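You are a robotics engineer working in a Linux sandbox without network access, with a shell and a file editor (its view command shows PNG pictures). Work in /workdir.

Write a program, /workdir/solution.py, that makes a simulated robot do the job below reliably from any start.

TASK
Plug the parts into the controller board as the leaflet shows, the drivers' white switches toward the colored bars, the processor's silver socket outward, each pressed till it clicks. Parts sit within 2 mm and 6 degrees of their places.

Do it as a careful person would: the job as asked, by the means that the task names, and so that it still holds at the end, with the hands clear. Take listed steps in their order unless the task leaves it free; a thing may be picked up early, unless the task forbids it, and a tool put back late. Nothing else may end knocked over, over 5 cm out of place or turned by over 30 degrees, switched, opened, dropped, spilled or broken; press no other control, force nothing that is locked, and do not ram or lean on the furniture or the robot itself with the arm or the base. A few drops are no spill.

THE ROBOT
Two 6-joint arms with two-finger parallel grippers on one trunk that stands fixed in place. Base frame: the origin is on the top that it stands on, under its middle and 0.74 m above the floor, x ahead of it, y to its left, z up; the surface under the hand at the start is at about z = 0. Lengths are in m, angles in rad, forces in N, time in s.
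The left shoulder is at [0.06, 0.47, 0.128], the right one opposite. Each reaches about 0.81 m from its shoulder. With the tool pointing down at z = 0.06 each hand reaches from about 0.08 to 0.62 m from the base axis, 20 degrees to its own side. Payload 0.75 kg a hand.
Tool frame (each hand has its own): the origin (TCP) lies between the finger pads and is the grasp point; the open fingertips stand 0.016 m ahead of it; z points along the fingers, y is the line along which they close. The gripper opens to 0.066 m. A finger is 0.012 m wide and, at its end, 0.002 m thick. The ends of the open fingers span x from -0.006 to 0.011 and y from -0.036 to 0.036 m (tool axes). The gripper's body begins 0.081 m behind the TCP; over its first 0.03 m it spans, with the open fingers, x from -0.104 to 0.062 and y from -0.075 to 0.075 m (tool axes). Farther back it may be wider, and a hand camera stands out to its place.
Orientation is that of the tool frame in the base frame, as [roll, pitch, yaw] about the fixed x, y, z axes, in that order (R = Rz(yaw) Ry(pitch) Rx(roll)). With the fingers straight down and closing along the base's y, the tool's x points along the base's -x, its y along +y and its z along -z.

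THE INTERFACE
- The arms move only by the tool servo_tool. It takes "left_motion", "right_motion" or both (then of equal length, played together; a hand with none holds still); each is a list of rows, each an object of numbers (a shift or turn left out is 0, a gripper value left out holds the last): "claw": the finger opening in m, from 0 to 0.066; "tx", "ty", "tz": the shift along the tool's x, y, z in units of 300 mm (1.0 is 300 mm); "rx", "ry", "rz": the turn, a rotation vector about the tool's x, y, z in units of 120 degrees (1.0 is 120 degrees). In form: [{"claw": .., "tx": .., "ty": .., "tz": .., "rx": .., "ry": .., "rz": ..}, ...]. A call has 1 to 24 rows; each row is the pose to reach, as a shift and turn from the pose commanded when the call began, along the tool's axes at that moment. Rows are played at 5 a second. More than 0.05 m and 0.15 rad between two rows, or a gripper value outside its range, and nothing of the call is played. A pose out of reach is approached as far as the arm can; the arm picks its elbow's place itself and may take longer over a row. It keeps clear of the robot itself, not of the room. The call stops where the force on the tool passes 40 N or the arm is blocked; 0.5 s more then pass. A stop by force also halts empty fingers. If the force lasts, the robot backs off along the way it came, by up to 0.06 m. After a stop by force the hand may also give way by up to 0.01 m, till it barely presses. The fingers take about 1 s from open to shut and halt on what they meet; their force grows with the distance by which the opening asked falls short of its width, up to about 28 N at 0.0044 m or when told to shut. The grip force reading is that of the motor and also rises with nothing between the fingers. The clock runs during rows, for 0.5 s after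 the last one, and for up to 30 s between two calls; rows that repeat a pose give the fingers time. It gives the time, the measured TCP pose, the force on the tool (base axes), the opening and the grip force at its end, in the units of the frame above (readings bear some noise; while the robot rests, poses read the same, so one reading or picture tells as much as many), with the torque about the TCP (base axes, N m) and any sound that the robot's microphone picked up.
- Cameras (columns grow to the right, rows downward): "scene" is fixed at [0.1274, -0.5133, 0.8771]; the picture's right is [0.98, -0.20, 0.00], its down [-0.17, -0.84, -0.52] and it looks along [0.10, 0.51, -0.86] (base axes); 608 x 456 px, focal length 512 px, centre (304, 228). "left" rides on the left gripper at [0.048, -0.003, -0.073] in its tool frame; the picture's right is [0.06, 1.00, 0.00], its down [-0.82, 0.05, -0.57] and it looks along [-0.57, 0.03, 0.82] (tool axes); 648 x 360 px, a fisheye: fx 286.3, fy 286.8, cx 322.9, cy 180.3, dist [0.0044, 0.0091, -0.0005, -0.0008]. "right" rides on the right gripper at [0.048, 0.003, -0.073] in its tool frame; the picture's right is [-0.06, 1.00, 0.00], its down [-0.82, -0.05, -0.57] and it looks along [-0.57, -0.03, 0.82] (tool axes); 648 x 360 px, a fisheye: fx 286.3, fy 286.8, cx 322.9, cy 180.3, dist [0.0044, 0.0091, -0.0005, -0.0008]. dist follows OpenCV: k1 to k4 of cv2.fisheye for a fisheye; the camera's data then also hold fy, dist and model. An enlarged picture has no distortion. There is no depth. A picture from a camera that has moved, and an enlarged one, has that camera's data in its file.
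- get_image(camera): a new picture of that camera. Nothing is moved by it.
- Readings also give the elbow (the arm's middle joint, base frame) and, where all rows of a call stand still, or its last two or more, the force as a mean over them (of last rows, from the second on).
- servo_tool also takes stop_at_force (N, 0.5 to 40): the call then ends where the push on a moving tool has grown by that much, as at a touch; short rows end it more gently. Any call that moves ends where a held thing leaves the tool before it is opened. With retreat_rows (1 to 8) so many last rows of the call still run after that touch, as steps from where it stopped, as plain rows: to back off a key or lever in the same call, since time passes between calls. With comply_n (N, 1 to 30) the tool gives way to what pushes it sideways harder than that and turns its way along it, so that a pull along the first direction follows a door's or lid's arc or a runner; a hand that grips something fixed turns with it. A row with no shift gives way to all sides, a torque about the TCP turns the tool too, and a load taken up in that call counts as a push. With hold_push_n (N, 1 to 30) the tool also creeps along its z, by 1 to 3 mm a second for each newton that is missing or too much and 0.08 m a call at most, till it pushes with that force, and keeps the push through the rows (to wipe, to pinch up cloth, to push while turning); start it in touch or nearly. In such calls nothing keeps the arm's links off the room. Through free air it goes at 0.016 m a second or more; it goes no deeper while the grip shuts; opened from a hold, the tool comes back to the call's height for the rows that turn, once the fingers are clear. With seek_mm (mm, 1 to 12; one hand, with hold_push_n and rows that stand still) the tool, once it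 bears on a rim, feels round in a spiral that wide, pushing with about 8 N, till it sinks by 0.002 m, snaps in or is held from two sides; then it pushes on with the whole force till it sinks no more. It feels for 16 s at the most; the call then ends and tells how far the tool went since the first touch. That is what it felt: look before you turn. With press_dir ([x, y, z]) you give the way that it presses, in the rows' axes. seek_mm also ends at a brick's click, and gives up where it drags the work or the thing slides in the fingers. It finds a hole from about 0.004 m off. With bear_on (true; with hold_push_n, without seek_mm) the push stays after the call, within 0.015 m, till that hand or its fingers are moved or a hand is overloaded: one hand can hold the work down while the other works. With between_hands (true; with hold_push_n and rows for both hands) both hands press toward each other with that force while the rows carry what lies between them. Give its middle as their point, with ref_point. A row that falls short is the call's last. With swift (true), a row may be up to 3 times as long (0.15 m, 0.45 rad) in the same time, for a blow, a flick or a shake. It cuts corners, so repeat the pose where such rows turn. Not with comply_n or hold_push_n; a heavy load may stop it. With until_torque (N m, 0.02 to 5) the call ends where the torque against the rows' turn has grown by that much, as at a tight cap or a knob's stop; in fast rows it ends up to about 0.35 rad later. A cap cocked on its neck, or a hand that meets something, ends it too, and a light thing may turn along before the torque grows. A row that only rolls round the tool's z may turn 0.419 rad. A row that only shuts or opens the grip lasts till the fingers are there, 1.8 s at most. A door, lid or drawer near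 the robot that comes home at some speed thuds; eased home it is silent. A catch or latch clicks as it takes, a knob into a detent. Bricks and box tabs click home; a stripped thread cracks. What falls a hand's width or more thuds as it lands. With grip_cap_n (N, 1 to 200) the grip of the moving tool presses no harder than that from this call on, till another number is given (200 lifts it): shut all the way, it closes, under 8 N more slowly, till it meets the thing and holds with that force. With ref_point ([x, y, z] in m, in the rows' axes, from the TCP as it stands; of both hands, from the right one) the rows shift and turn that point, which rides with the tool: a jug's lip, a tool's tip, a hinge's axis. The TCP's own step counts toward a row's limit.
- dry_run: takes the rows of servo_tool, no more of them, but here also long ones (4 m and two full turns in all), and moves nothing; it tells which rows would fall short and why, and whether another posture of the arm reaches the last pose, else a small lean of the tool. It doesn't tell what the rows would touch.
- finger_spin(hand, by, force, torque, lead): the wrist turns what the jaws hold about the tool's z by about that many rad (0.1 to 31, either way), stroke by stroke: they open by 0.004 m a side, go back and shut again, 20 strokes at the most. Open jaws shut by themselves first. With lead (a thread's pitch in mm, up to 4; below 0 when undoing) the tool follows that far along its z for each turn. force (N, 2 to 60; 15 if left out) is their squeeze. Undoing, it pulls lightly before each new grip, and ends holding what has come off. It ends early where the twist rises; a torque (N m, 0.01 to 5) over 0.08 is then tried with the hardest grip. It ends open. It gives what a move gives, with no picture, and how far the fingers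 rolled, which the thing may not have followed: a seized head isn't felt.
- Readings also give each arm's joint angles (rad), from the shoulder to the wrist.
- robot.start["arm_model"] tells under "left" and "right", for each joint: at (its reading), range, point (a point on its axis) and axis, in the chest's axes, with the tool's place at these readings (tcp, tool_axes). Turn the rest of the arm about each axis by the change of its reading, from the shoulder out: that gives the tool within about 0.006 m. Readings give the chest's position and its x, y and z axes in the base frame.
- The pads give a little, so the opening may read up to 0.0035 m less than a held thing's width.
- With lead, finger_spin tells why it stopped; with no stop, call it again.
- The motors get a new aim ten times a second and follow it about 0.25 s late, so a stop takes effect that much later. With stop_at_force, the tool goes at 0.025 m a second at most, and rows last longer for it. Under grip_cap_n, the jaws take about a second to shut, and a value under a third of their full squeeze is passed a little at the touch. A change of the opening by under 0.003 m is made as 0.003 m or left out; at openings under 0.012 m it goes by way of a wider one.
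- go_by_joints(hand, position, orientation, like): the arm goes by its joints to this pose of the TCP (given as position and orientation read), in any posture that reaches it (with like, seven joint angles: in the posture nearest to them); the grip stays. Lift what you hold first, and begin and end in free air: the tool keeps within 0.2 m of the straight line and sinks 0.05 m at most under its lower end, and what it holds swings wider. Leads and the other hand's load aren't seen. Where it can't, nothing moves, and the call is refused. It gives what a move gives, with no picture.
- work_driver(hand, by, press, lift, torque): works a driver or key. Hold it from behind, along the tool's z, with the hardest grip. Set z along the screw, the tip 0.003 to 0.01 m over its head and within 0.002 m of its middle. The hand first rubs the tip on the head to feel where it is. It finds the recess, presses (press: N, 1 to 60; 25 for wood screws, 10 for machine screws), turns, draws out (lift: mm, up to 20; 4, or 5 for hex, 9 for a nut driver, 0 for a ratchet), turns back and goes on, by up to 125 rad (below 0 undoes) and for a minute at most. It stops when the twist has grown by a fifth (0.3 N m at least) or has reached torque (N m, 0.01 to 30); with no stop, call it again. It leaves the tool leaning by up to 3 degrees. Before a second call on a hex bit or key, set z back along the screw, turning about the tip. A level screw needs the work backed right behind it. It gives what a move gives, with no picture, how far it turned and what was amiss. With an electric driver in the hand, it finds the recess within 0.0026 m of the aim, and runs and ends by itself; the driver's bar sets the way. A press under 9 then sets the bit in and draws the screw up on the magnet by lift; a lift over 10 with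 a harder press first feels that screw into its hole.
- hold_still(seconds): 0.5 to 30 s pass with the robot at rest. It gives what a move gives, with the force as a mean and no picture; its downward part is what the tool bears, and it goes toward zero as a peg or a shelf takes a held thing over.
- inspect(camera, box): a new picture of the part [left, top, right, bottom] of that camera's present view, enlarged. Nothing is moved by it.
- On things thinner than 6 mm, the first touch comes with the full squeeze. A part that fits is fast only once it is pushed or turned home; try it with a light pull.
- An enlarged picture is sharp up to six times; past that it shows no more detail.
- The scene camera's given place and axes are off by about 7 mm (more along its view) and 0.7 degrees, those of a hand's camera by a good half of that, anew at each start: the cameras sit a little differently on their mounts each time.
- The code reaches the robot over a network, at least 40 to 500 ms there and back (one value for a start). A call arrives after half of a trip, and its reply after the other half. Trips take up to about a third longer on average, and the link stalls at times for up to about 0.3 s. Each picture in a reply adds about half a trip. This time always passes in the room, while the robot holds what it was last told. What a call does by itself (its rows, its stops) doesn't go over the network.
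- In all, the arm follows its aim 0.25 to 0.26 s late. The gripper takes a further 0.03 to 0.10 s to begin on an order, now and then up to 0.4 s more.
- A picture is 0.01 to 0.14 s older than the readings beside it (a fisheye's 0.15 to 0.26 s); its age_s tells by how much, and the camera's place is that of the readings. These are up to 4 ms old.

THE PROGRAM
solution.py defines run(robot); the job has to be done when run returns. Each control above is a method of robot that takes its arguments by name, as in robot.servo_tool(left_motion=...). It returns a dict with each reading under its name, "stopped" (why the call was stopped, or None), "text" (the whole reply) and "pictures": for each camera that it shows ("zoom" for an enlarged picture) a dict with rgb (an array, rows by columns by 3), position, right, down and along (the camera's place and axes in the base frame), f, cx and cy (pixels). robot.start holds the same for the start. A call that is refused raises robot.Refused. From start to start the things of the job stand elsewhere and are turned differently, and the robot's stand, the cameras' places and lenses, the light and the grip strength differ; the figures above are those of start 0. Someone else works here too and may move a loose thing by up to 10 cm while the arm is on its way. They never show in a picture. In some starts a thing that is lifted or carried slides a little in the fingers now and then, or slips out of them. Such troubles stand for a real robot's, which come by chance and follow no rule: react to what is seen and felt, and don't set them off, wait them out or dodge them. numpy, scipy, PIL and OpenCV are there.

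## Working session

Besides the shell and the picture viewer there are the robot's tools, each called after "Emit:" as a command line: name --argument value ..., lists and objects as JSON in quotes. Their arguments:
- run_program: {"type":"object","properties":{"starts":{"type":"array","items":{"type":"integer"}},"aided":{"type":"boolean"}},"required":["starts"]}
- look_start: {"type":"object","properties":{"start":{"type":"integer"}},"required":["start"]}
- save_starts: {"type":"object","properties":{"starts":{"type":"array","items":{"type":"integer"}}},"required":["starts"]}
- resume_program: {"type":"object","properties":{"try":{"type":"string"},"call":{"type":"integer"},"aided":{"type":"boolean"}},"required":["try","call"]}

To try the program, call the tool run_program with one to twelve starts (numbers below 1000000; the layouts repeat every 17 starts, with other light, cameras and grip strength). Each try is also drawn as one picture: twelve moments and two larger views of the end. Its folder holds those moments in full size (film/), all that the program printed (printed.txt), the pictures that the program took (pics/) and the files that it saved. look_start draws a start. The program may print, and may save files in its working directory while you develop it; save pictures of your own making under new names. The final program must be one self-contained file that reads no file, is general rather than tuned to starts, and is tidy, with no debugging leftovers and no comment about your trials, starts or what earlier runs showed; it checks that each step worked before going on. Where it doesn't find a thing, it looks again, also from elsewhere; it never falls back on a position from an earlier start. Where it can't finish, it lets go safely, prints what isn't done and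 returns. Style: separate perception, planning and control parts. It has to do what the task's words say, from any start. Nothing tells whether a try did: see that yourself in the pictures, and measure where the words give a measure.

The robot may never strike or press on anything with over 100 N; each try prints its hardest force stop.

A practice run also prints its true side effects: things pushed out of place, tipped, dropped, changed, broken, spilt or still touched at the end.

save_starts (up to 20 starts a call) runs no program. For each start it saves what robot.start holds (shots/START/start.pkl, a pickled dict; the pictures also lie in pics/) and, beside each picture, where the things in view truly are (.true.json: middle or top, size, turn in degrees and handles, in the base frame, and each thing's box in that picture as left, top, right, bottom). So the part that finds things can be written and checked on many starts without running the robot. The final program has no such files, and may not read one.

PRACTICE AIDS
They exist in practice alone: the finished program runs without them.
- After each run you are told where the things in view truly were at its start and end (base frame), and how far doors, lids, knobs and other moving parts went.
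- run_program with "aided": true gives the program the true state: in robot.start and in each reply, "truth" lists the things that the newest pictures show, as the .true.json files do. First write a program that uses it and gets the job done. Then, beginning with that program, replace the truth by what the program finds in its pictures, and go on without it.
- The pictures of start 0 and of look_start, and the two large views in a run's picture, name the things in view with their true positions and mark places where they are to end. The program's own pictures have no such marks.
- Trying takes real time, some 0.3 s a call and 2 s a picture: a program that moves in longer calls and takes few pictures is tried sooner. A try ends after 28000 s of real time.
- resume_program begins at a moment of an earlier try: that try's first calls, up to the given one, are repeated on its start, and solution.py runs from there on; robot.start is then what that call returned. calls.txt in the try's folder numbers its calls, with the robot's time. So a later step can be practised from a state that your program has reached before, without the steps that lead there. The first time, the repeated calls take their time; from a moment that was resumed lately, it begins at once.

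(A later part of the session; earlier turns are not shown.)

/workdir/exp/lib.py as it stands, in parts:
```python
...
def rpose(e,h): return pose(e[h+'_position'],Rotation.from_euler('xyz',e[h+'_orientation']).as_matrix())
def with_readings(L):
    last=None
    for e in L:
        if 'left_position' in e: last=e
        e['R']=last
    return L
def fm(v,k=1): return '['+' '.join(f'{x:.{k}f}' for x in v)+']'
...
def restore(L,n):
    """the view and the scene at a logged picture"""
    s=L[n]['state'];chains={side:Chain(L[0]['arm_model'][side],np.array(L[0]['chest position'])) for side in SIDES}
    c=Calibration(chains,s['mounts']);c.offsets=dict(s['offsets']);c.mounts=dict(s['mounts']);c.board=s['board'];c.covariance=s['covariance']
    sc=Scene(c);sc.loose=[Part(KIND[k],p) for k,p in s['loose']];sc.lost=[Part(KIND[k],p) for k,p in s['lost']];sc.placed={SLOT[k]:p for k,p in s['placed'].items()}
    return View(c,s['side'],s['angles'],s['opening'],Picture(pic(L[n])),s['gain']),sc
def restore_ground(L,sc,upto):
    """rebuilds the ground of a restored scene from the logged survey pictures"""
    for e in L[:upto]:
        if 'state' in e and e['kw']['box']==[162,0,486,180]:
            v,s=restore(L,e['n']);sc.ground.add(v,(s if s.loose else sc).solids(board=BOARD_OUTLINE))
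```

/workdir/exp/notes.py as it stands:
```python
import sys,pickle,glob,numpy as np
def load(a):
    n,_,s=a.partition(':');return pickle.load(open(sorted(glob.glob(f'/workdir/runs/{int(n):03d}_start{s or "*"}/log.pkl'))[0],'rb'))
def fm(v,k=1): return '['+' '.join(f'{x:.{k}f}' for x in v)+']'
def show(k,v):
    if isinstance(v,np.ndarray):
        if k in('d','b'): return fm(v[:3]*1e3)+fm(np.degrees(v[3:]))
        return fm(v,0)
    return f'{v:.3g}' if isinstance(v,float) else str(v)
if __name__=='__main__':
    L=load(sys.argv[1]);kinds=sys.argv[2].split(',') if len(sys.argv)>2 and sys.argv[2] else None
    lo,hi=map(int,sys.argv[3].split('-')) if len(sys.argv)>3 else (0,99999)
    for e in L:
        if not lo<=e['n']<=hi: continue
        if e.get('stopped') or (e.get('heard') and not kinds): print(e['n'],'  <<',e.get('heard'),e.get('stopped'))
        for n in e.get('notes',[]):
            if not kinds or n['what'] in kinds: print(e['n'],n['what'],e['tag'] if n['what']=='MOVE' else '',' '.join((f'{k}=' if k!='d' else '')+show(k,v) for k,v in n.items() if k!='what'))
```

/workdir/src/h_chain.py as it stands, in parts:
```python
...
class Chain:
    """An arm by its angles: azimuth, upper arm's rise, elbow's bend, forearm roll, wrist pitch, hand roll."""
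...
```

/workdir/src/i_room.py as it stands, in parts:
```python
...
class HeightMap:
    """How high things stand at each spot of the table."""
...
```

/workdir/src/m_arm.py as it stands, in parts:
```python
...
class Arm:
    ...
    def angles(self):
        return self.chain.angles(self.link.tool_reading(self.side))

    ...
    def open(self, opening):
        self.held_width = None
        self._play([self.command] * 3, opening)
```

Emit:
run_program --starts '[226,232,233,235,236,228,234,222]' --aided true

```text
start 226: the program ran to its end; ended at 1670 s after 643 calls; force stops 0; side effects: none; picture: runs/022_start226/film.png
truly, at the start (base frame, m): blue stepper driver middle [0.507, -0.164, 0.014], turned 75.0 degrees; green terminal block middle [0.56, -0.366, 0.011], turned -123.0 degrees; blue stepper driver middle [0.384, 0.11, 0.014], turned -78.0 degrees; green terminal block middle [0.292, -0.32, 0.011], turned -56.0 degrees; blue stepper driver middle [0.521, 0.031, 0.014], turned 161.0 degrees; green terminal block middle [0.3, -0.494, 0.011], turned 30.0 degrees; gold stepper driver middle [0.256, 0.2, 0.011], turned -95.0 degrees; green terminal block middle [0.184, -0.334, 0.011], turned 106.0 degrees; gold stepper driver middle [0.246, 0.121, 0.011], turned 122.0 degrees; green terminal block middle [0.638, -0.362, 0.011], turned -67.0 degrees; gold stepper driver middle [0.089, 0.022, 0.011], turned 34.0 degrees; green terminal block middle [0.198, -0.208, 0.011], turned 66.0 degrees; red processor module middle [0.318, 0.123, 0.012], turned -16.0 degrees; black relay middle [0.207, 0.023, 0.018], turned -68.0 degrees; red fuse middle [0.242, -0.268, 0.002], turned 39.0 degrees; yellow fuse middle [0.493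, -0.272, 0.002], turned 153.0 degrees
truly, at the end (base frame, m): blue stepper driver middle [0.393, -0.069, 0.028], turned -90.0 degrees; green terminal block middle [0.443, -0.069, 0.025], turned -90.0 degrees; blue stepper driver middle [0.393, 0.015, 0.028], turned -90.0 degrees; green terminal block middle [0.443, -0.153, 0.025], turned -90.0 degrees; blue stepper driver middle [0.393, -0.027, 0.029], turned -90.0 degrees; green terminal block middle [0.443, -0.111, 0.025], turned -90.0 degrees; gold stepper driver middle [0.393, -0.153, 0.026], turned -90.0 degrees; green terminal block middle [0.443, -0.027, 0.025], turned -89.0 degrees; gold stepper driver middle [0.393, -0.195, 0.026], turned -90.0 degrees; green terminal block middle [0.443, 0.015, 0.025], turned -90.0 degrees; gold stepper driver middle [0.393, -0.111, 0.026], turned -90.0 degrees; green terminal block middle [0.443, -0.195, 0.025], turned -90.0 degrees; red processor module middle [0.337, -0.01, 0.027], turned -90.0 degrees; black relay middle [0.337, -0.19, 0.032], turned -90.0 degrees; red fuse middle [0.337, -0.09, 0.024], turned 89.0 degrees; yellow fuse middle [0.337, -0.134, 0.024], turned 90.0 degrees
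Trying again: the blue driver slipped out of the fingers.
Trying again: the processor slipped out of the fingers.
Trying again: the processor slipped out of the fingers.
Trying again: the yellow fuse slipped out of the fingers.
All parts are plugged in and have clicked.

start 232: the program ran to its end; ended at 1525 s after 634 calls; force stops 0; side effects: none; picture: runs/022_start232/film.png
truly, at the start (base frame, m): blue stepper driver middle [0.357, 0.334, 0.014], turned -102.0 degrees; green terminal block middle [0.143, 0.166, 0.011], turned -131.0 degrees; blue stepper driver middle [0.518, 0.343, 0.014], turned 66.0 degrees; green terminal block middle [0.184, -0.13, 0.011], turned -157.0 degrees; blue stepper driver middle [0.455, 0.196, 0.014], turned -73.0 degrees; green terminal block middle [0.268, -0.191, 0.011], turned -133.0 degrees; gold stepper driver middle [0.481, 0.123, 0.011], turned -138.0 degrees; green terminal block middle [0.415, -0.187, 0.011], turned -2.0 degrees; gold stepper driver middle [0.095, 0.133, 0.011], turned 116.0 degrees; green terminal block middle [0.467, -0.154, 0.011], turned -172.0 degrees; gold stepper driver middle [0.166, 0.31, 0.011], turned -66.0 degrees; green terminal block middle [0.212, -0.278, 0.011], turned -1.0 degrees; red processor module middle [0.291, 0.287, 0.012], turned 69.0 degrees; black relay middle [0.192, 0.078, 0.018], turned -142.0 degrees; red fuse middle [0.431, 0.123, 0.005], turned 17.0 degrees; yellow fuse middle [0.095, -0.043, 0.002], turned 79.0 degrees
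truly, at the end (base frame, m): blue stepper driver middle [0.343, 0.073, 0.028], turned -90.0 degrees; green terminal block middle [0.393, 0.115, 0.025], turned -90.0 degrees; blue stepper driver middle [0.343, 0.115, 0.028], turned -90.0 degrees; green terminal block middle [0.393, -0.053, 0.025], turned 90.0 degrees; blue stepper driver middle [0.343, 0.031, 0.028], turned -90.0 degrees; green terminal block middle [0.393, 0.073, 0.025], turned 90.0 degrees; gold stepper driver middle [0.343, -0.053, 0.026], turned -90.0 degrees; green terminal block middle [0.393, -0.095, 0.025], turned -90.0 degrees; gold stepper driver middle [0.343, -0.095, 0.026], turned -90.0 degrees; green terminal block middle [0.393, 0.031, 0.025], turned -90.0 degrees; gold stepper driver middle [0.343, -0.011, 0.026], turned -90.0 degrees; green terminal block middle [0.393, -0.011, 0.025], turned -90.0 degrees; red processor module middle [0.287, 0.09, 0.027], turned -90.0 degrees; black relay middle [0.287, -0.09, 0.032], turned 90.0 degrees; red fuse middle [0.287, 0.01, 0.024], turned 90.0 degrees; yellow fuse middle [0.287, -0.033, 0.024], turned 91.0 degrees
Trying again: the terminal block slipped out of the fingers.
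Trying again: the terminal block slipped out of the fingers.
Trying again: the blue driver slipped out of the fingers.
Trying again: the gold driver slipped out of the fingers.
Trying again: the yellow fuse slipped out of the fingers.
Trying again: the relay slipped out of the fingers.
All parts are plugged in and have clicked.

start 233: the program ran to its end; ended at 1216 s after 556 calls; force stops 0; side effects: none; picture: runs/022_start233/film.png
truly, at the start (base frame, m): blue stepper driver middle [0.188, 0.077, 0.014], turned -160.0 degrees; green terminal block middle [0.591, -0.179, 0.011], turned -34.0 degrees; blue stepper driver middle [0.393, 0.333, 0.014], turned -130.0 degrees; green terminal block middle [0.275, -0.263, 0.011], turned -180.0 degrees; blue stepper driver middle [0.476, 0.287, 0.014], turned 87.0 degrees; green terminal block middle [0.507, -0.143, 0.011], turned -173.0 degrees; gold stepper driver middle [0.132, 0.082, 0.011], turned 164.0 degrees; green terminal block middle [0.328, -0.119, 0.011], turned 176.0 degrees; gold stepper driver middle [0.432, 0.441, 0.011], turned -169.0 degrees; green terminal block middle [0.439, -0.19, 0.011], turned -4.0 degrees; gold stepper driver middle [0.382, 0.39, 0.011], turned 103.0 degrees; green terminal block middle [0.311, -0.179, 0.011], turned 58.0 degrees; red processor module middle [0.528, 0.203, 0.012], turned -100.0 degrees; black relay middle [0.397, -0.142, 0.018], turned -140.0 degrees; red fuse middle [0.149, -0.173, 0.002], turned -70.0 degrees; yellow fuse middle [0.275, 0.275, 0.002], turned 0.0 degrees
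truly, at the end (base frame, m): blue stepper driver middle [0.393, 0.165, 0.028], turned -90.0 degrees; green terminal block middle [0.443, 0.081, 0.025], turned -90.0 degrees; blue stepper driver middle [0.393, 0.081, 0.028], turned -90.0 degrees; green terminal block middle [0.443, 0.039, 0.025], turned 90.0 degrees; blue stepper driver middle [0.393, 0.123, 0.029], turned -90.0 degrees; green terminal block middle [0.443, 0.123, 0.025], turned -90.0 degrees; gold stepper driver middle [0.393, 0.039, 0.026], turned -90.0 degrees; green terminal block middle [0.443, -0.045, 0.025], turned -90.0 degrees; gold stepper driver middle [0.393, -0.003, 0.026], turned -90.0 degrees; green terminal block middle [0.443, 0.165, 0.025], turned 90.0 degrees; gold stepper driver middle [0.393, -0.045, 0.026], turned -89.0 degrees; green terminal block middle [0.443, -0.003, 0.025], turned -90.0 degrees; red processor module middle [0.337, 0.14, 0.027], turned -90.0 degrees; black relay middle [0.337, -0.04, 0.032], turned 89.0 degrees; red fuse middle [0.337, 0.059, 0.024], turned 90.0 degrees; yellow fuse middle [0.337, 0.016, 0.024], turned 90.0 degrees
Trying again: the yellow fuse slipped out of the fingers.
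Trying again: the relay slipped out of the fingers.
All parts are plugged in and have clicked.

start 235: the program ran to its end; ended at 4316 s after 1500 calls; force stops 0; side effects: none; picture: runs/022_start235/film.png
truly, at the start (base frame, m): blue stepper driver middle [0.471, 0.045, 0.014], turned -107.0 degrees; green terminal block middle [0.373, -0.321, 0.011], turned -33.0 degrees; blue stepper driver middle [0.493, 0.313, 0.014], turned 130.0 degrees; green terminal block middle [0.327, -0.17, 0.011], turned -108.0 degrees; blue stepper driver middle [0.324, 0.289, 0.014], turned -57.0 degrees; green terminal block middle [0.506, -0.218, 0.011], turned -54.0 degrees; gold stepper driver middle [0.22, 0.174, 0.011], turned 6.0 degrees; green terminal block middle [0.128, 0.059, 0.011], turned 161.0 degrees; gold stepper driver middle [0.086, 0.194, 0.011], turned -75.0 degrees; green terminal block middle [0.463, -0.184, 0.011], turned -23.0 degrees; gold stepper driver middle [0.309, 0.37, 0.011], turned -163.0 degrees; green terminal block middle [0.406, -0.236, 0.011], turned 0.0 degrees; red processor module middle [0.405, 0.31, 0.012], turned -49.0 degrees; black relay middle [0.083, 0.072, 0.018], turned 0.0 degrees; red fuse middle [0.263, -0.094, 0.004], turned 80.0 degrees; yellow fuse middle [0.354, -0.234, 0.002], turned -147.0 degrees
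truly, at the end (base frame, m): blue stepper driver middle [0.343, 0.081, 0.028], turned -90.0 degrees; green terminal block middle [0.393, 0.039, 0.025], turned -90.0 degrees; blue stepper driver middle [0.343, 0.165, 0.029], turned -89.0 degrees; green terminal block middle [0.393, -0.003, 0.025], turned 90.0 degrees; blue stepper driver middle [0.373, 0.125, 0.024], turned -124.0 degrees; green terminal block middle [0.393, 0.123, 0.025], turned 90.0 degrees; gold stepper driver middle [0.343, -0.045, 0.026], turned -89.0 degrees; green terminal block middle [0.393, 0.165, 0.025], turned 90.0 degrees; gold stepper driver middle [0.343, 0.039, 0.026], turned -90.0 degrees; green terminal block middle [0.393, 0.081, 0.025], turned 90.0 degrees; gold stepper driver middle [0.343, -0.003, 0.026], turned -90.0 degrees; green terminal block middle [0.393, -0.045, 0.025], turned -90.0 degrees; red processor module middle [0.287, 0.14, 0.027], turned -90.0 degrees; black relay middle [0.287, -0.04, 0.032], turned -90.0 degrees; red fuse middle [0.287, 0.06, 0.024], turned 90.0 degrees; yellow fuse middle [0.287, 0.016, 0.024], turned 90.0 degrees
Trying again: the blue driver slipped out of the fingers.
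Trying again: the blue driver slipped out of the fingers.
Trying again: the blue driver does not go into J2.
Trying again: the blue driver does not go into J2.
Trying again: the right arm was stopped: stopped in row 9 (right hand): the arm was blocked (upper arm on something outside); the commanded pose is now the measured one.
Trying again: the right arm was stopped: stopped in row 9 (right hand): the arm was blocked (upper arm on something outside); the commanded pose is now the measured one.
Trying again: the right arm was stopped: stopped in row 9 (right hand): the arm was blocked (upper arm on something outside); the commanded pose is now the measured one.
Trying again: the right arm was stopped: stopped in row 10 (right hand): the arm was blocked (upper arm on something outside); the commanded pose is now the measured one.
Trying again: the right arm was stopped: stopped in row 9 (right hand): the arm was blocked (upper arm on something outside); the commanded pose is now the measured one.
Trying again: the right arm was stopped: stopped in row 9 (right hand): the arm was blocked (upper arm on something outside); the commanded pose is now the measured one.
Trying again: the right arm was stopped: stopped in row 9 (right hand): the arm was blocked (upper arm on something outside); the commanded pose is now the measured one.
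Trying again: the right arm was stopped: stopped in row 9 (right hand): the arm was blocked (upper arm on something outside); the commanded pose is now the measured one.
Trying again: the right arm was stopped: stopped in row 9 (right hand): the arm was blocked (upper arm on something outside); the commanded pose is now the measured one.
Trying again: the right arm was stopped: stopped in row 9 (right hand): the arm was blocked (upper arm on something outside); the commanded pose is now the measured one.
Trying again: the right arm was stopped: stopped in row 10 (right hand): the arm was blocked (upper arm on something outside); the commanded pose is now the measured one.
Trying again: the right arm was stopped: stopped in row 9 (right hand): the arm was blocked (upper arm on something outside); the commanded pose is now the measured one.
Trying again: the fingers did not get down around the gold driver.
Trying again: the red fuse slipped out of the fingers.
Not done: blue driver in J2

start 236: the program ran to its end; ended at 6010 s after 2068 calls; force stops 1, the hardest at 40 N; side effects: none; picture: runs/022_start236/film.png
truly, at the start (base frame, m): blue stepper driver middle [0.467, 0.037, 0.014], turned 47.0 degrees; green terminal block middle [0.235, -0.028, 0.011], turned -85.0 degrees; blue stepper driver middle [0.398, 0.336, 0.014], turned -15.0 degrees; green terminal block middle [0.447, -0.011, 0.011], turned -89.0 degrees; blue stepper driver middle [0.398, 0.481, 0.014], turned 159.0 degrees; green terminal block middle [0.38, -0.132, 0.011], turned -93.0 degrees; gold stepper driver middle [0.472, 0.11, 0.011], turned -143.0 degrees; green terminal block middle [0.529, -0.251, 0.011], turned -176.0 degrees; gold stepper driver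 middle [0.415, 0.275, 0.011], turned 150.0 degrees; green terminal block middle [0.131, -0.056, 0.011], turned -171.0 degrees; gold stepper driver middle [0.192, 0.374, 0.011], turned -158.0 degrees; green terminal block middle [0.213, -0.186, 0.011], turned 19.0 degrees; red processor module middle [0.108, 0.057, 0.012], turned 150.0 degrees; black relay middle [0.362, -0.263, 0.018], turned 35.0 degrees; red fuse middle [0.305, 0.218, 0.003], turned -124.0 degrees; yellow fuse middle [0.182, 0.142, 0.002], turned -10.0 degrees
truly, at the end (base frame, m): blue stepper driver middle [0.343, 0.081, 0.029], turned -90.0 degrees; green terminal block middle [0.393, 0.123, 0.025], turned 90.0 degrees; blue stepper driver middle [0.343, 0.165, 0.028], turned -90.0 degrees; green terminal block middle [0.393, 0.039, 0.025], turned -90.0 degrees; blue stepper driver middle [0.343, 0.123, 0.028], turned -90.0 degrees; green terminal block middle [0.393, 0.081, 0.025], turned -90.0 degrees; gold stepper driver middle [0.372, 0.028, 0.024], turned -178.0 degrees; green terminal block middle [0.393, -0.003, 0.025], turned 90.0 degrees; gold stepper driver middle [0.343, 0.039, 0.026], turned -91.0 degrees; green terminal block middle [0.393, 0.165, 0.025], turned -90.0 degrees; gold stepper driver middle [0.343, -0.045, 0.026], turned -90.0 degrees; green terminal block middle [0.393, -0.045, 0.025], turned 90.0 degrees; red processor module middle [0.287, 0.14, 0.027], turned -90.0 degrees; black relay middle [0.288, -0.04, 0.032], turned -90.0 degrees; red fuse middle [0.287, 0.061, 0.025], turned 90.0 degrees; yellow fuse middle [0.287, 0.016, 0.024], turned 90.0 degrees
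per arm on something outside); the commanded pose is now the measured one.
Trying again: the right arm was stopped: stopped in row 18 (right hand): the arm was blocked (upper arm on something outside); the commanded pose is now the measured one.
Trying again: the right arm was stopped: stopped in row 18 (right hand): the arm was blocked (upper arm on something outside); the commanded pose is now the measured one.
Trying again: the right arm was stopped: stopped in row 18 (right hand): the arm was blocked (upper arm on something outside); the commanded pose is now the measured one.
Trying again: the right arm was stopped: stopped in row 19 (right hand): the arm was blocked (upper arm on something outside); the commanded pose is now the measured one.
Trying again: the right arm was stopped: stopped in row 18 (right hand): the arm was blocked (upper arm on something outside); the commanded pose is now the measured one.
Trying again: the right arm was stopped: stopped in row 18 (right hand): the arm was blocked (upper arm on something outside); the commanded pose is now the measured one.
Trying again: the right arm was stopped: stopped in row 18 (right hand): the arm was blocked (upper arm on something outside); the commanded pose is now the measured one.
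Trying again: the right arm was stopped: stopped in row 19 (right hand): the arm was blocked (upper arm on something outside); the commanded pose is now the measured one.
Trying again: the right arm was stopped: stopped in row 19 (right hand): the arm was blocked (upper arm on something outside); the commanded pose is now the measured one.
Trying again: the right arm was stopped: stopped in row 10 (right hand): the arm was blocked (upper arm on something outside); the commanded pose is now the measured one.
Trying again: the right arm was stopped: stopped in row 18 (right hand): the arm was blocked (upper arm on something outside); the commanded pose is now the measured one.
Trying again: the right arm was stopped: stopped in row 19 (right hand): the arm was blocked (upper arm on something outside); the commanded pose is now the measured one.
Trying again: the right arm was stopped: stopped in row 18 (right hand): the arm was blocked (upper arm on something outside); the commanded pose is now the measured one.
Trying again: the fingers did not get down around the processor.
Trying again: the fingers did not get down around the processor.
Trying again: the red fuse was not gripped.
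Not done: gold driver in J5

start 228: the program ran to its end; ended at 1128 s after 536 calls; force stops 0; side effects: none; picture: runs/022_start228/film.png
truly, at the start (base frame, m): blue stepper driver middle [0.409, 0.263, 0.014], turned 15.0 degrees; green terminal block middle [0.124, -0.081, 0.011], turned 51.0 degrees; blue stepper driver middle [0.176, 0.105, 0.014], turned 110.0 degrees; green terminal block middle [0.236, -0.134, 0.011], turned -108.0 degrees; blue stepper driver middle [0.102, 0.211, 0.014], turned -20.0 degrees; green terminal block middle [0.358, -0.171, 0.011], turned 71.0 degrees; gold stepper driver middle [0.484, 0.349, 0.011], turned -82.0 degrees; green terminal block middle [0.481, -0.02, 0.011], turned 84.0 degrees; gold stepper driver middle [0.397, 0.362, 0.011], turned -151.0 degrees; green terminal block middle [0.171, -0.127, 0.011], turned 149.0 degrees; gold stepper driver middle [0.18, 0.232, 0.011], turned -10.0 degrees; green terminal block middle [0.482, -0.144, 0.011], turned 16.0 degrees; red processor module middle [0.289, 0.296, 0.012], turned 87.0 degrees; black relay middle [0.308, -0.193, 0.018], turned 8.0 degrees; red fuse middle [0.486, 0.102, 0.002], turned -97.0 degrees; yellow fuse middle [0.444, 0.075, 0.002], turned -1.0 degrees
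truly, at the end (base frame, m): blue stepper driver middle [0.343, 0.123, 0.029], turned -90.0 degrees; green terminal block middle [0.393, 0.165, 0.025], turned -90.0 degrees; blue stepper driver middle [0.343, 0.165, 0.028], turned -90.0 degrees; green terminal block middle [0.393, -0.003, 0.025], turned 90.0 degrees; blue stepper driver middle [0.343, 0.081, 0.028], turned -90.0 degrees; green terminal block middle [0.393, -0.045, 0.025], turned -90.0 degrees; gold stepper driver middle [0.343, -0.045, 0.026], turned -90.0 degrees; green terminal block middle [0.393, 0.123, 0.025], turned 90.0 degrees; gold stepper driver middle [0.343, 0.039, 0.026], turned -90.0 degrees; green terminal block middle [0.393, 0.039, 0.025], turned -90.0 degrees; gold stepper driver middle [0.343, -0.003, 0.026], turned -90.0 degrees; green terminal block middle [0.393, 0.081, 0.025], turned 90.0 degrees; red processor module middle [0.287, 0.14, 0.027], turned -90.0 degrees; black relay middle [0.288, -0.04, 0.032], turned 90.0 degrees; red fuse middle [0.287, 0.06, 0.024], turned 90.0 degrees; yellow fuse middle [0.287, 0.016, 0.024], turned 90.0 degrees
Trying again: the gold driver slipped out of the fingers.
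Trying again: the yellow fuse slipped out of the fingers.
All parts are plugged in and have clicked.

start 234: the program ran to its end; ended at 5775 s after 1805 calls; force stops 0; side effects: none; picture: runs/022_start234/film.png
truly, at the start (base frame, m): blue stepper driver middle [0.258, 0.329, 0.014], turned 55.0 degrees; green terminal block middle [0.523, 0.065, 0.011], turned 140.0 degrees; blue stepper driver middle [0.236, 0.153, 0.014], turned -81.0 degrees; green terminal block middle [0.475, -0.269, 0.011], turned -3.0 degrees; blue stepper driver middle [0.358, 0.287, 0.014], turned -102.0 degrees; green terminal block middle [0.163, 0.005, 0.011], turned 35.0 degrees; gold stepper driver middle [0.057, 0.153, 0.011], turned -78.0 degrees; green terminal block middle [0.511, -0.013, 0.011], turned -43.0 degrees; gold stepper driver middle [0.104, 0.043, 0.011], turned 132.0 degrees; green terminal block middle [0.537, -0.193, 0.011], turned 62.0 degrees; gold stepper driver middle [0.458, 0.313, 0.011], turned -155.0 degrees; green terminal block middle [0.486, -0.122, 0.011], turned -1.0 degrees; red processor module middle [0.157, 0.102, 0.012], turned 175.0 degrees; black relay middle [0.266, -0.216, 0.018], turned 63.0 degrees; red fuse middle [0.298, 0.113, 0.005], turned 93.0 degrees; yellow fuse middle [0.476, 0.101, 0.006], turned 119.0 degrees
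truly, at the end (base frame, m): blue stepper driver middle [0.393, 0.081, 0.028], turned -90.0 degrees; green terminal block middle [0.443, 0.123, 0.025], turned 90.0 degrees; blue stepper driver middle [0.393, 0.165, 0.028], turned -90.0 degrees; green terminal block middle [0.443, -0.045, 0.025], turned -90.0 degrees; blue stepper driver middle [0.393, 0.123, 0.028], turned -90.0 degrees; green terminal block middle [0.443, 0.165, 0.025], turned 90.0 degrees; gold stepper driver middle [0.393, -0.003, 0.026], turned -90.0 degrees; green terminal block middle [0.443, 0.081, 0.025], turned 90.0 degrees; gold stepper driver middle [0.393, -0.045, 0.026], turned -90.0 degrees; green terminal block middle [0.443, -0.003, 0.025], turned 90.0 degrees; gold stepper driver middle [0.393, 0.039, 0.026], turned -90.0 degrees; green terminal block middle [0.485, 0.032, 0.008], turned -78.0 degrees; red processor module middle [0.337, 0.14, 0.027], turned -90.0 degrees; black relay middle [0.337, -0.04, 0.032], turned -90.0 degrees; red fuse middle [0.337, 0.06, 0.024], turned -90.0 degrees; yellow fuse middle [0.476, 0.101, 0.006], turned 119.0 degrees
ock was not gripped.
Trying again: the terminal block was not gripped.
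Trying again: the terminal block was not gripped.
Trying again: the terminal block was not gripped.
Trying again: the terminal block was not gripped.
Trying again: the right arm was stopped: stopped in row 24 (right hand): the arm was blocked (upper arm on something outside); the commanded pose is now the measured one.
Trying again: the right arm was stopped: stopped in row 24 (right hand): the arm was blocked (upper arm on something outside); the commanded pose is now the measured one.
Trying again: the right arm was stopped: stopped in row 24 (right hand): the arm was blocked (upper arm on something outside); the commanded pose is now the measured one.
Trying again: the right arm was stopped: stopped in row 24 (right hand): the arm was blocked (upper arm on something outside); the commanded pose is now the measured one.
Trying again: the right arm was stopped: stopped in row 24 (right hand): the arm was blocked (upper arm on something outside); the commanded pose is now the measured one.
Trying again: the right arm was stopped: stopped in row 24 (right hand): the arm was blocked (upper arm on something outside); the commanded pose is now the measured one.
Trying again: the right arm was stopped: stopped in row 24 (right hand): the arm was blocked (upper arm on something outside); the commanded pose is now the measured one.
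Trying again: the right arm was stopped: stopped in row 24 (right hand): the arm was blocked (upper arm on something outside); the commanded pose is now the measured one.
Trying again: the right arm was stopped: stopped in row 24 (right hand): the arm was blocked (upper arm on something outside); the commanded pose is now the measured one.
Trying again: the right arm was stopped: stopped in row 24 (right hand): the arm was blocked (upper arm on something outside); the commanded pose is now the measured one.
Trying again: the right arm was stopped: stopped in row 24 (right hand): the arm was blocked (upper arm on something outside); the commanded pose is now the measured one.
Trying again: the right arm was stopped: stopped in row 24 (right hand): the arm was blocked (upper arm on something outside); the commanded pose is now the measured one.
Trying again: the right arm was stopped: stopped in row 4 (right hand): the arm was blocked (upper arm on something outside); the commanded pose is now the measured one.
Not done: terminal block in MOTOR 4, yellow fuse in 20 A

start 222: the program ran to its end; ended at 1203 s after 558 calls; force stops 0; side effects: none; picture: runs/022_start222/film.png
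truly, at the start (base frame, m): blue stepper driver middle [0.552, 0.285, 0.014], turned 62.0 degrees; green terminal block middle [0.138, -0.176, 0.011], turned -37.0 degrees; blue stepper driver middle [0.217, 0.282, 0.014], turned 104.0 degrees; green terminal block middle [0.504, -0.119, 0.011], turned -42.0 degrees; blue stepper driver middle [0.412, 0.183, 0.014], turned 7.0 degrees; green terminal block middle [0.245, -0.012, 0.011], turned 111.0 degrees; gold stepper driver middle [0.36, 0.201, 0.011], turned 76.0 degrees; green terminal block middle [0.272, -0.295, 0.011], turned -102.0 degrees; gold stepper driver middle [0.255, 0.139, 0.011], turned 83.0 degrees; green terminal block middle [0.344, -0.334, 0.011], turned -117.0 degrees; gold stepper driver middle [0.125, 0.07, 0.011], turned 153.0 degrees; green terminal block middle [0.357, -0.239, 0.011], turned -170.0 degrees; red processor module middle [0.263, 0.049, 0.012], turned 13.0 degrees; black relay middle [0.258, -0.201, 0.018], turned 66.0 degrees; red fuse middle [0.566, -0.293, 0.002], turned 31.0 degrees; yellow fuse middle [0.117, -0.107, 0.002], turned -142.0 degrees
truly, at the end (base frame, m): blue stepper driver middle [0.393, -0.019, 0.029], turned -90.0 degrees; green terminal block middle [0.443, 0.023, 0.025], turned 90.0 degrees; blue stepper driver middle [0.393, 0.023, 0.028], turned -90.0 degrees; green terminal block middle [0.443, -0.019, 0.025], turned 90.0 degrees; blue stepper driver middle [0.393, 0.065, 0.028], turned -90.0 degrees; green terminal block middle [0.443, 0.065, 0.025], turned -90.0 degrees; gold stepper driver middle [0.393, -0.145, 0.026], turned -90.0 degrees; green terminal block middle [0.443, -0.061, 0.025], turned 90.0 degrees; gold stepper driver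 middle [0.393, -0.061, 0.026], turned -90.0 degrees; green terminal block middle [0.443, -0.103, 0.025], turned 90.0 degrees; gold stepper driver middle [0.393, -0.103, 0.026], turned -90.0 degrees; green terminal block middle [0.443, -0.145, 0.025], turned 90.0 degrees; red processor module middle [0.337, 0.04, 0.027], turned -90.0 degrees; black relay middle [0.337, -0.14, 0.032], turned 90.0 degrees; red fuse middle [0.337, -0.04, 0.024], turned 90.0 degrees; yellow fuse middle [0.337, -0.085, 0.025], turned 90.0 degrees
Trying again: the terminal block slipped out of the fingers.
Trying again: the processor slipped out of the fingers.
All parts are plugged in and have clicked.
```

```bash
cd /workdir/exp; cat > w9.py <<'EOF'
from lib import *
from notes import load
for run in ('22:235','22:236','22:234'):
    L=with_readings(load(run));ch=Chain(L[0]['arm_model']['right'],np.array(L[0]['chest position']));last=None;at=None
    print(run,'scene cam',fm(L[0]['pics']['scene']['position'],3))
    for e in L:
        if e.get('stopped'):
            q=ch.angles(rpose(e,'right'));k=(fm(q[:3],1),e['stopped'][40:75])
            if k!=last: print(' ',e['n'],fm(q,2),'elbow',fm(e['right_elbow'],3),'tcp',fm(e['right_position'],2),'to',at,e['stopped'][16:80])
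            last=k
        for n in e.get('notes',[]):
            if n['what']=='SEARCH': at=fm(n['at'],0)
EOF
python w9.py
```

```text
22:235 scene cam [0.013 0.786 0.439]
  624 [0.46 1.97 2.09 -0.02 1.45 -2.12] elbow [-0.046 -0.523 0.410] tcp [0.22 -0.39 0.17] to [200 -384 0]  (right hand): the arm was blocked (upper arm on something outsi
  793 [0.46 1.97 2.09 -0.01 1.45 -2.19] elbow [-0.047 -0.523 0.410] tcp [0.22 -0.39 0.17] to [200 -384 0] 0 (right hand): the arm was blocked (upper arm on something outs
  846 [0.46 1.97 2.09 -0.01 1.46 -2.16] elbow [-0.046 -0.523 0.410] tcp [0.22 -0.39 0.17] to [200 -384 0]  (right hand): the arm was blocked (upper arm on something outsi
  1204 [0.46 1.97 2.10 -0.01 1.45 -2.17] elbow [-0.045 -0.523 0.410] tcp [0.22 -0.39 0.17] to [200 -384 0] 0 (right hand): the arm was blocked (upper arm on something outs
  1258 [0.46 1.97 2.09 -0.01 1.45 -2.16] elbow [-0.046 -0.523 0.410] tcp [0.22 -0.39 0.17] to [200 -384 0]  (right hand): the arm was blocked (upper arm on something outsi
22:236 scene cam [0.006 0.998 0.506]
  562 [0.02 1.75 1.79 -0.04 1.51 -0.04] elbow [0.005 -0.471 0.429] tcp [0.31 -0.47 0.22] to [390 -50 0] 8 (left hand): the force on the tool passed its limit at 40 N (t
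  748 [0.50 1.95 2.10 -0.03 1.43 -0.85] elbow [-0.039 -0.524 0.412] tcp [0.22 -0.39 0.17] to [200 -384 0] 8 (right hand): the arm was blocked (upper arm on something outs
  809 [0.49 1.95 2.10 -0.04 1.42 -0.83] elbow [-0.040 -0.524 0.412] tcp [0.22 -0.39 0.17] to [200 -384 0] 8 (right hand): the arm was blocked (upper arm on something outs
  1008 [0.50 1.95 2.10 -0.03 1.43 -0.84] elbow [-0.039 -0.524 0.412] tcp [0.22 -0.39 0.17] to [200 -384 0] 8 (right hand): the arm was blocked (upper arm on something outs
  1085 [0.49 1.95 2.10 -0.03 1.42 -0.85] elbow [-0.041 -0.524 0.412] tcp [0.22 -0.39 0.17] to [200 -384 0] 8 (right hand): the arm was blocked (upper arm on something outs
  1245 [0.49 1.95 2.10 -0.03 1.43 -0.85] elbow [-0.040 -0.524 0.412] tcp [0.22 -0.39 0.17] to [200 -384 0] 8 (right hand): the arm was blocked (upper arm on something outs
  1383 [0.49 1.95 2.10 -0.03 1.42 -0.85] elbow [-0.041 -0.524 0.412] tcp [0.22 -0.39 0.17] to [200 -384 0] 8 (right hand): the arm was blocked (upper arm on something outs
  1690 [0.61 1.87 2.13 -0.05 1.01 -1.26] elbow [-0.015 -0.522 0.420] tcp [0.28 -0.33 0.15] to [88 -272 0] 0 (right hand): the arm was blocked (upper arm on something outs
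  1757 [0.49 1.95 2.10 -0.02 1.42 -0.86] elbow [-0.041 -0.524 0.412] tcp [0.22 -0.39 0.17] to [200 -384 0] 8 (right hand): the arm was blocked (upper arm on something outs
22:234 scene cam [0.120 -0.249 0.996]
  873 [0.45 1.98 2.07 0.03 1.47 -1.58] elbow [-0.049 -0.522 0.409] tcp [0.22 -0.39 0.18] to [200 -384 0] 4 (right hand): the arm was blocked (upper arm on something outs
  1776 [0.52 1.91 2.05 0.03 1.45 -1.54] elbow [-0.029 -0.521 0.416] tcp [0.22 -0.37 0.18] to [200 -384 0]  (right hand): the arm was blocked (upper arm on something outsi
```

```bash
cd /workdir; ls runs/022_start235/film | head -20; rm -f tmp/a.png; python - <<'EOF'
import cv2,glob,numpy as np
fs=sorted(glob.glob('/workdir/runs/022_start235/film/*'))
ims=[cv2.imread(f) for f in (fs[4],fs[-1])]
ims+=[cv2.imread('/workdir/start0/pics/000_scene.png')]
import pickle
L=pickle.load(open('/workdir/runs/022_start236/log.pkl','rb'));ims.append(cv2.imdecode(L[0]['pics']['scene']['rgb'],1)[...,::-1])
ims=[cv2.resize(i,(608,456)) for i in ims]
cv2.imwrite('/workdir/tmp/a.png',np.vstack([np.hstack(ims[:2]),np.hstack(ims[2:])]))
EOF
```

```text
00_0s.png
01_80s.png
02_217s.png
03_345s.png
04_672s.png
05_1032s.png
06_1439s.png
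07_1980s.png
08_2722s.png
09_3183s.png
10_3721s.png
11_4316s.png
```

View /workdir/tmp/a.png

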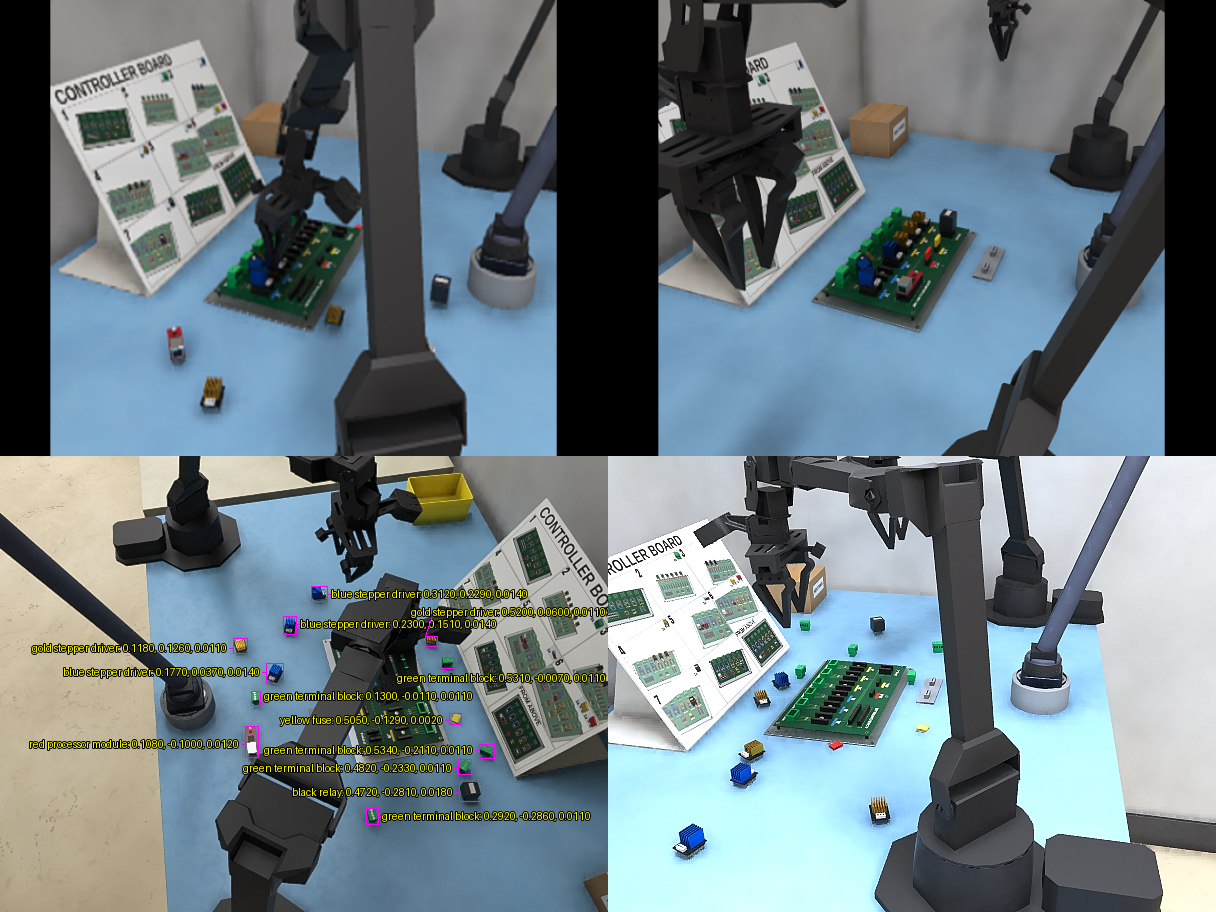

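```bash
cd /workdir/exp; rm -f ../tmp/a.png; cat > w10.py <<'EOF'
from lib import *
from notes import load
ims=[]
for run in ['21:%d'%s for s in (205,208,209,210,211,212,213,214,215,216,218,219)]:
    L=load(run);sc=restore(L,[e['n'] for e in L if 'state' in e and e['n']>42][0])[1];restore_ground(L,sc,43)
    g=sc.ground;H=HeightMap(sc).heights[::2,::2]
    im=np.zeros(g.bare.shape+(3,),np.uint8);im[g.seen]=(90,90,90);im[g.bare]=(60,110,170);im[H>0.015,0]=120+H[H>0.015].clip(0,0.27)*500
    ys=g.grid[:,0,1];xs=g.grid[0,:,0];mid=g.bare[:,(xs>0.2)&(xs<0.45)].mean(1)>0.2;far=g.bare.mean(0)>0.03
    print(run,'y',ys[mid].min().round(3),ys[mid].max().round(3),'x',xs[far].min().round(3),xs[far].max().round(3))
    ims.append(np.ascontiguousarray(im[:,70:310].transpose(1,0,2)[::-1,::-1]))
show(ims,4,0.9)
EOF
python w10.py
```

```text
21:205 y -0.644 0.576 x -0.064 0.788
21:208 y -0.608 0.628 x -0.068 0.704
21:209 y -0.716 0.532 x -0.064 0.792
21:210 y -0.604 0.636 x -0.064 0.732
21:211 y -0.556 0.684 x -0.072 0.732
21:212 y -0.6 0.632 x -0.064 0.788
21:213 y -0.564 0.684 x -0.06 0.792
21:214 y -0.564 0.676 x -0.064 0.772
21:215 y -0.608 0.632 x -0.068 0.728
21:216 y -0.552 0.684 x -0.068 0.78
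21:218 y -0.56 0.676 x -0.068 0.732
21:219 y -0.56 0.68 x -0.076 0.728
```

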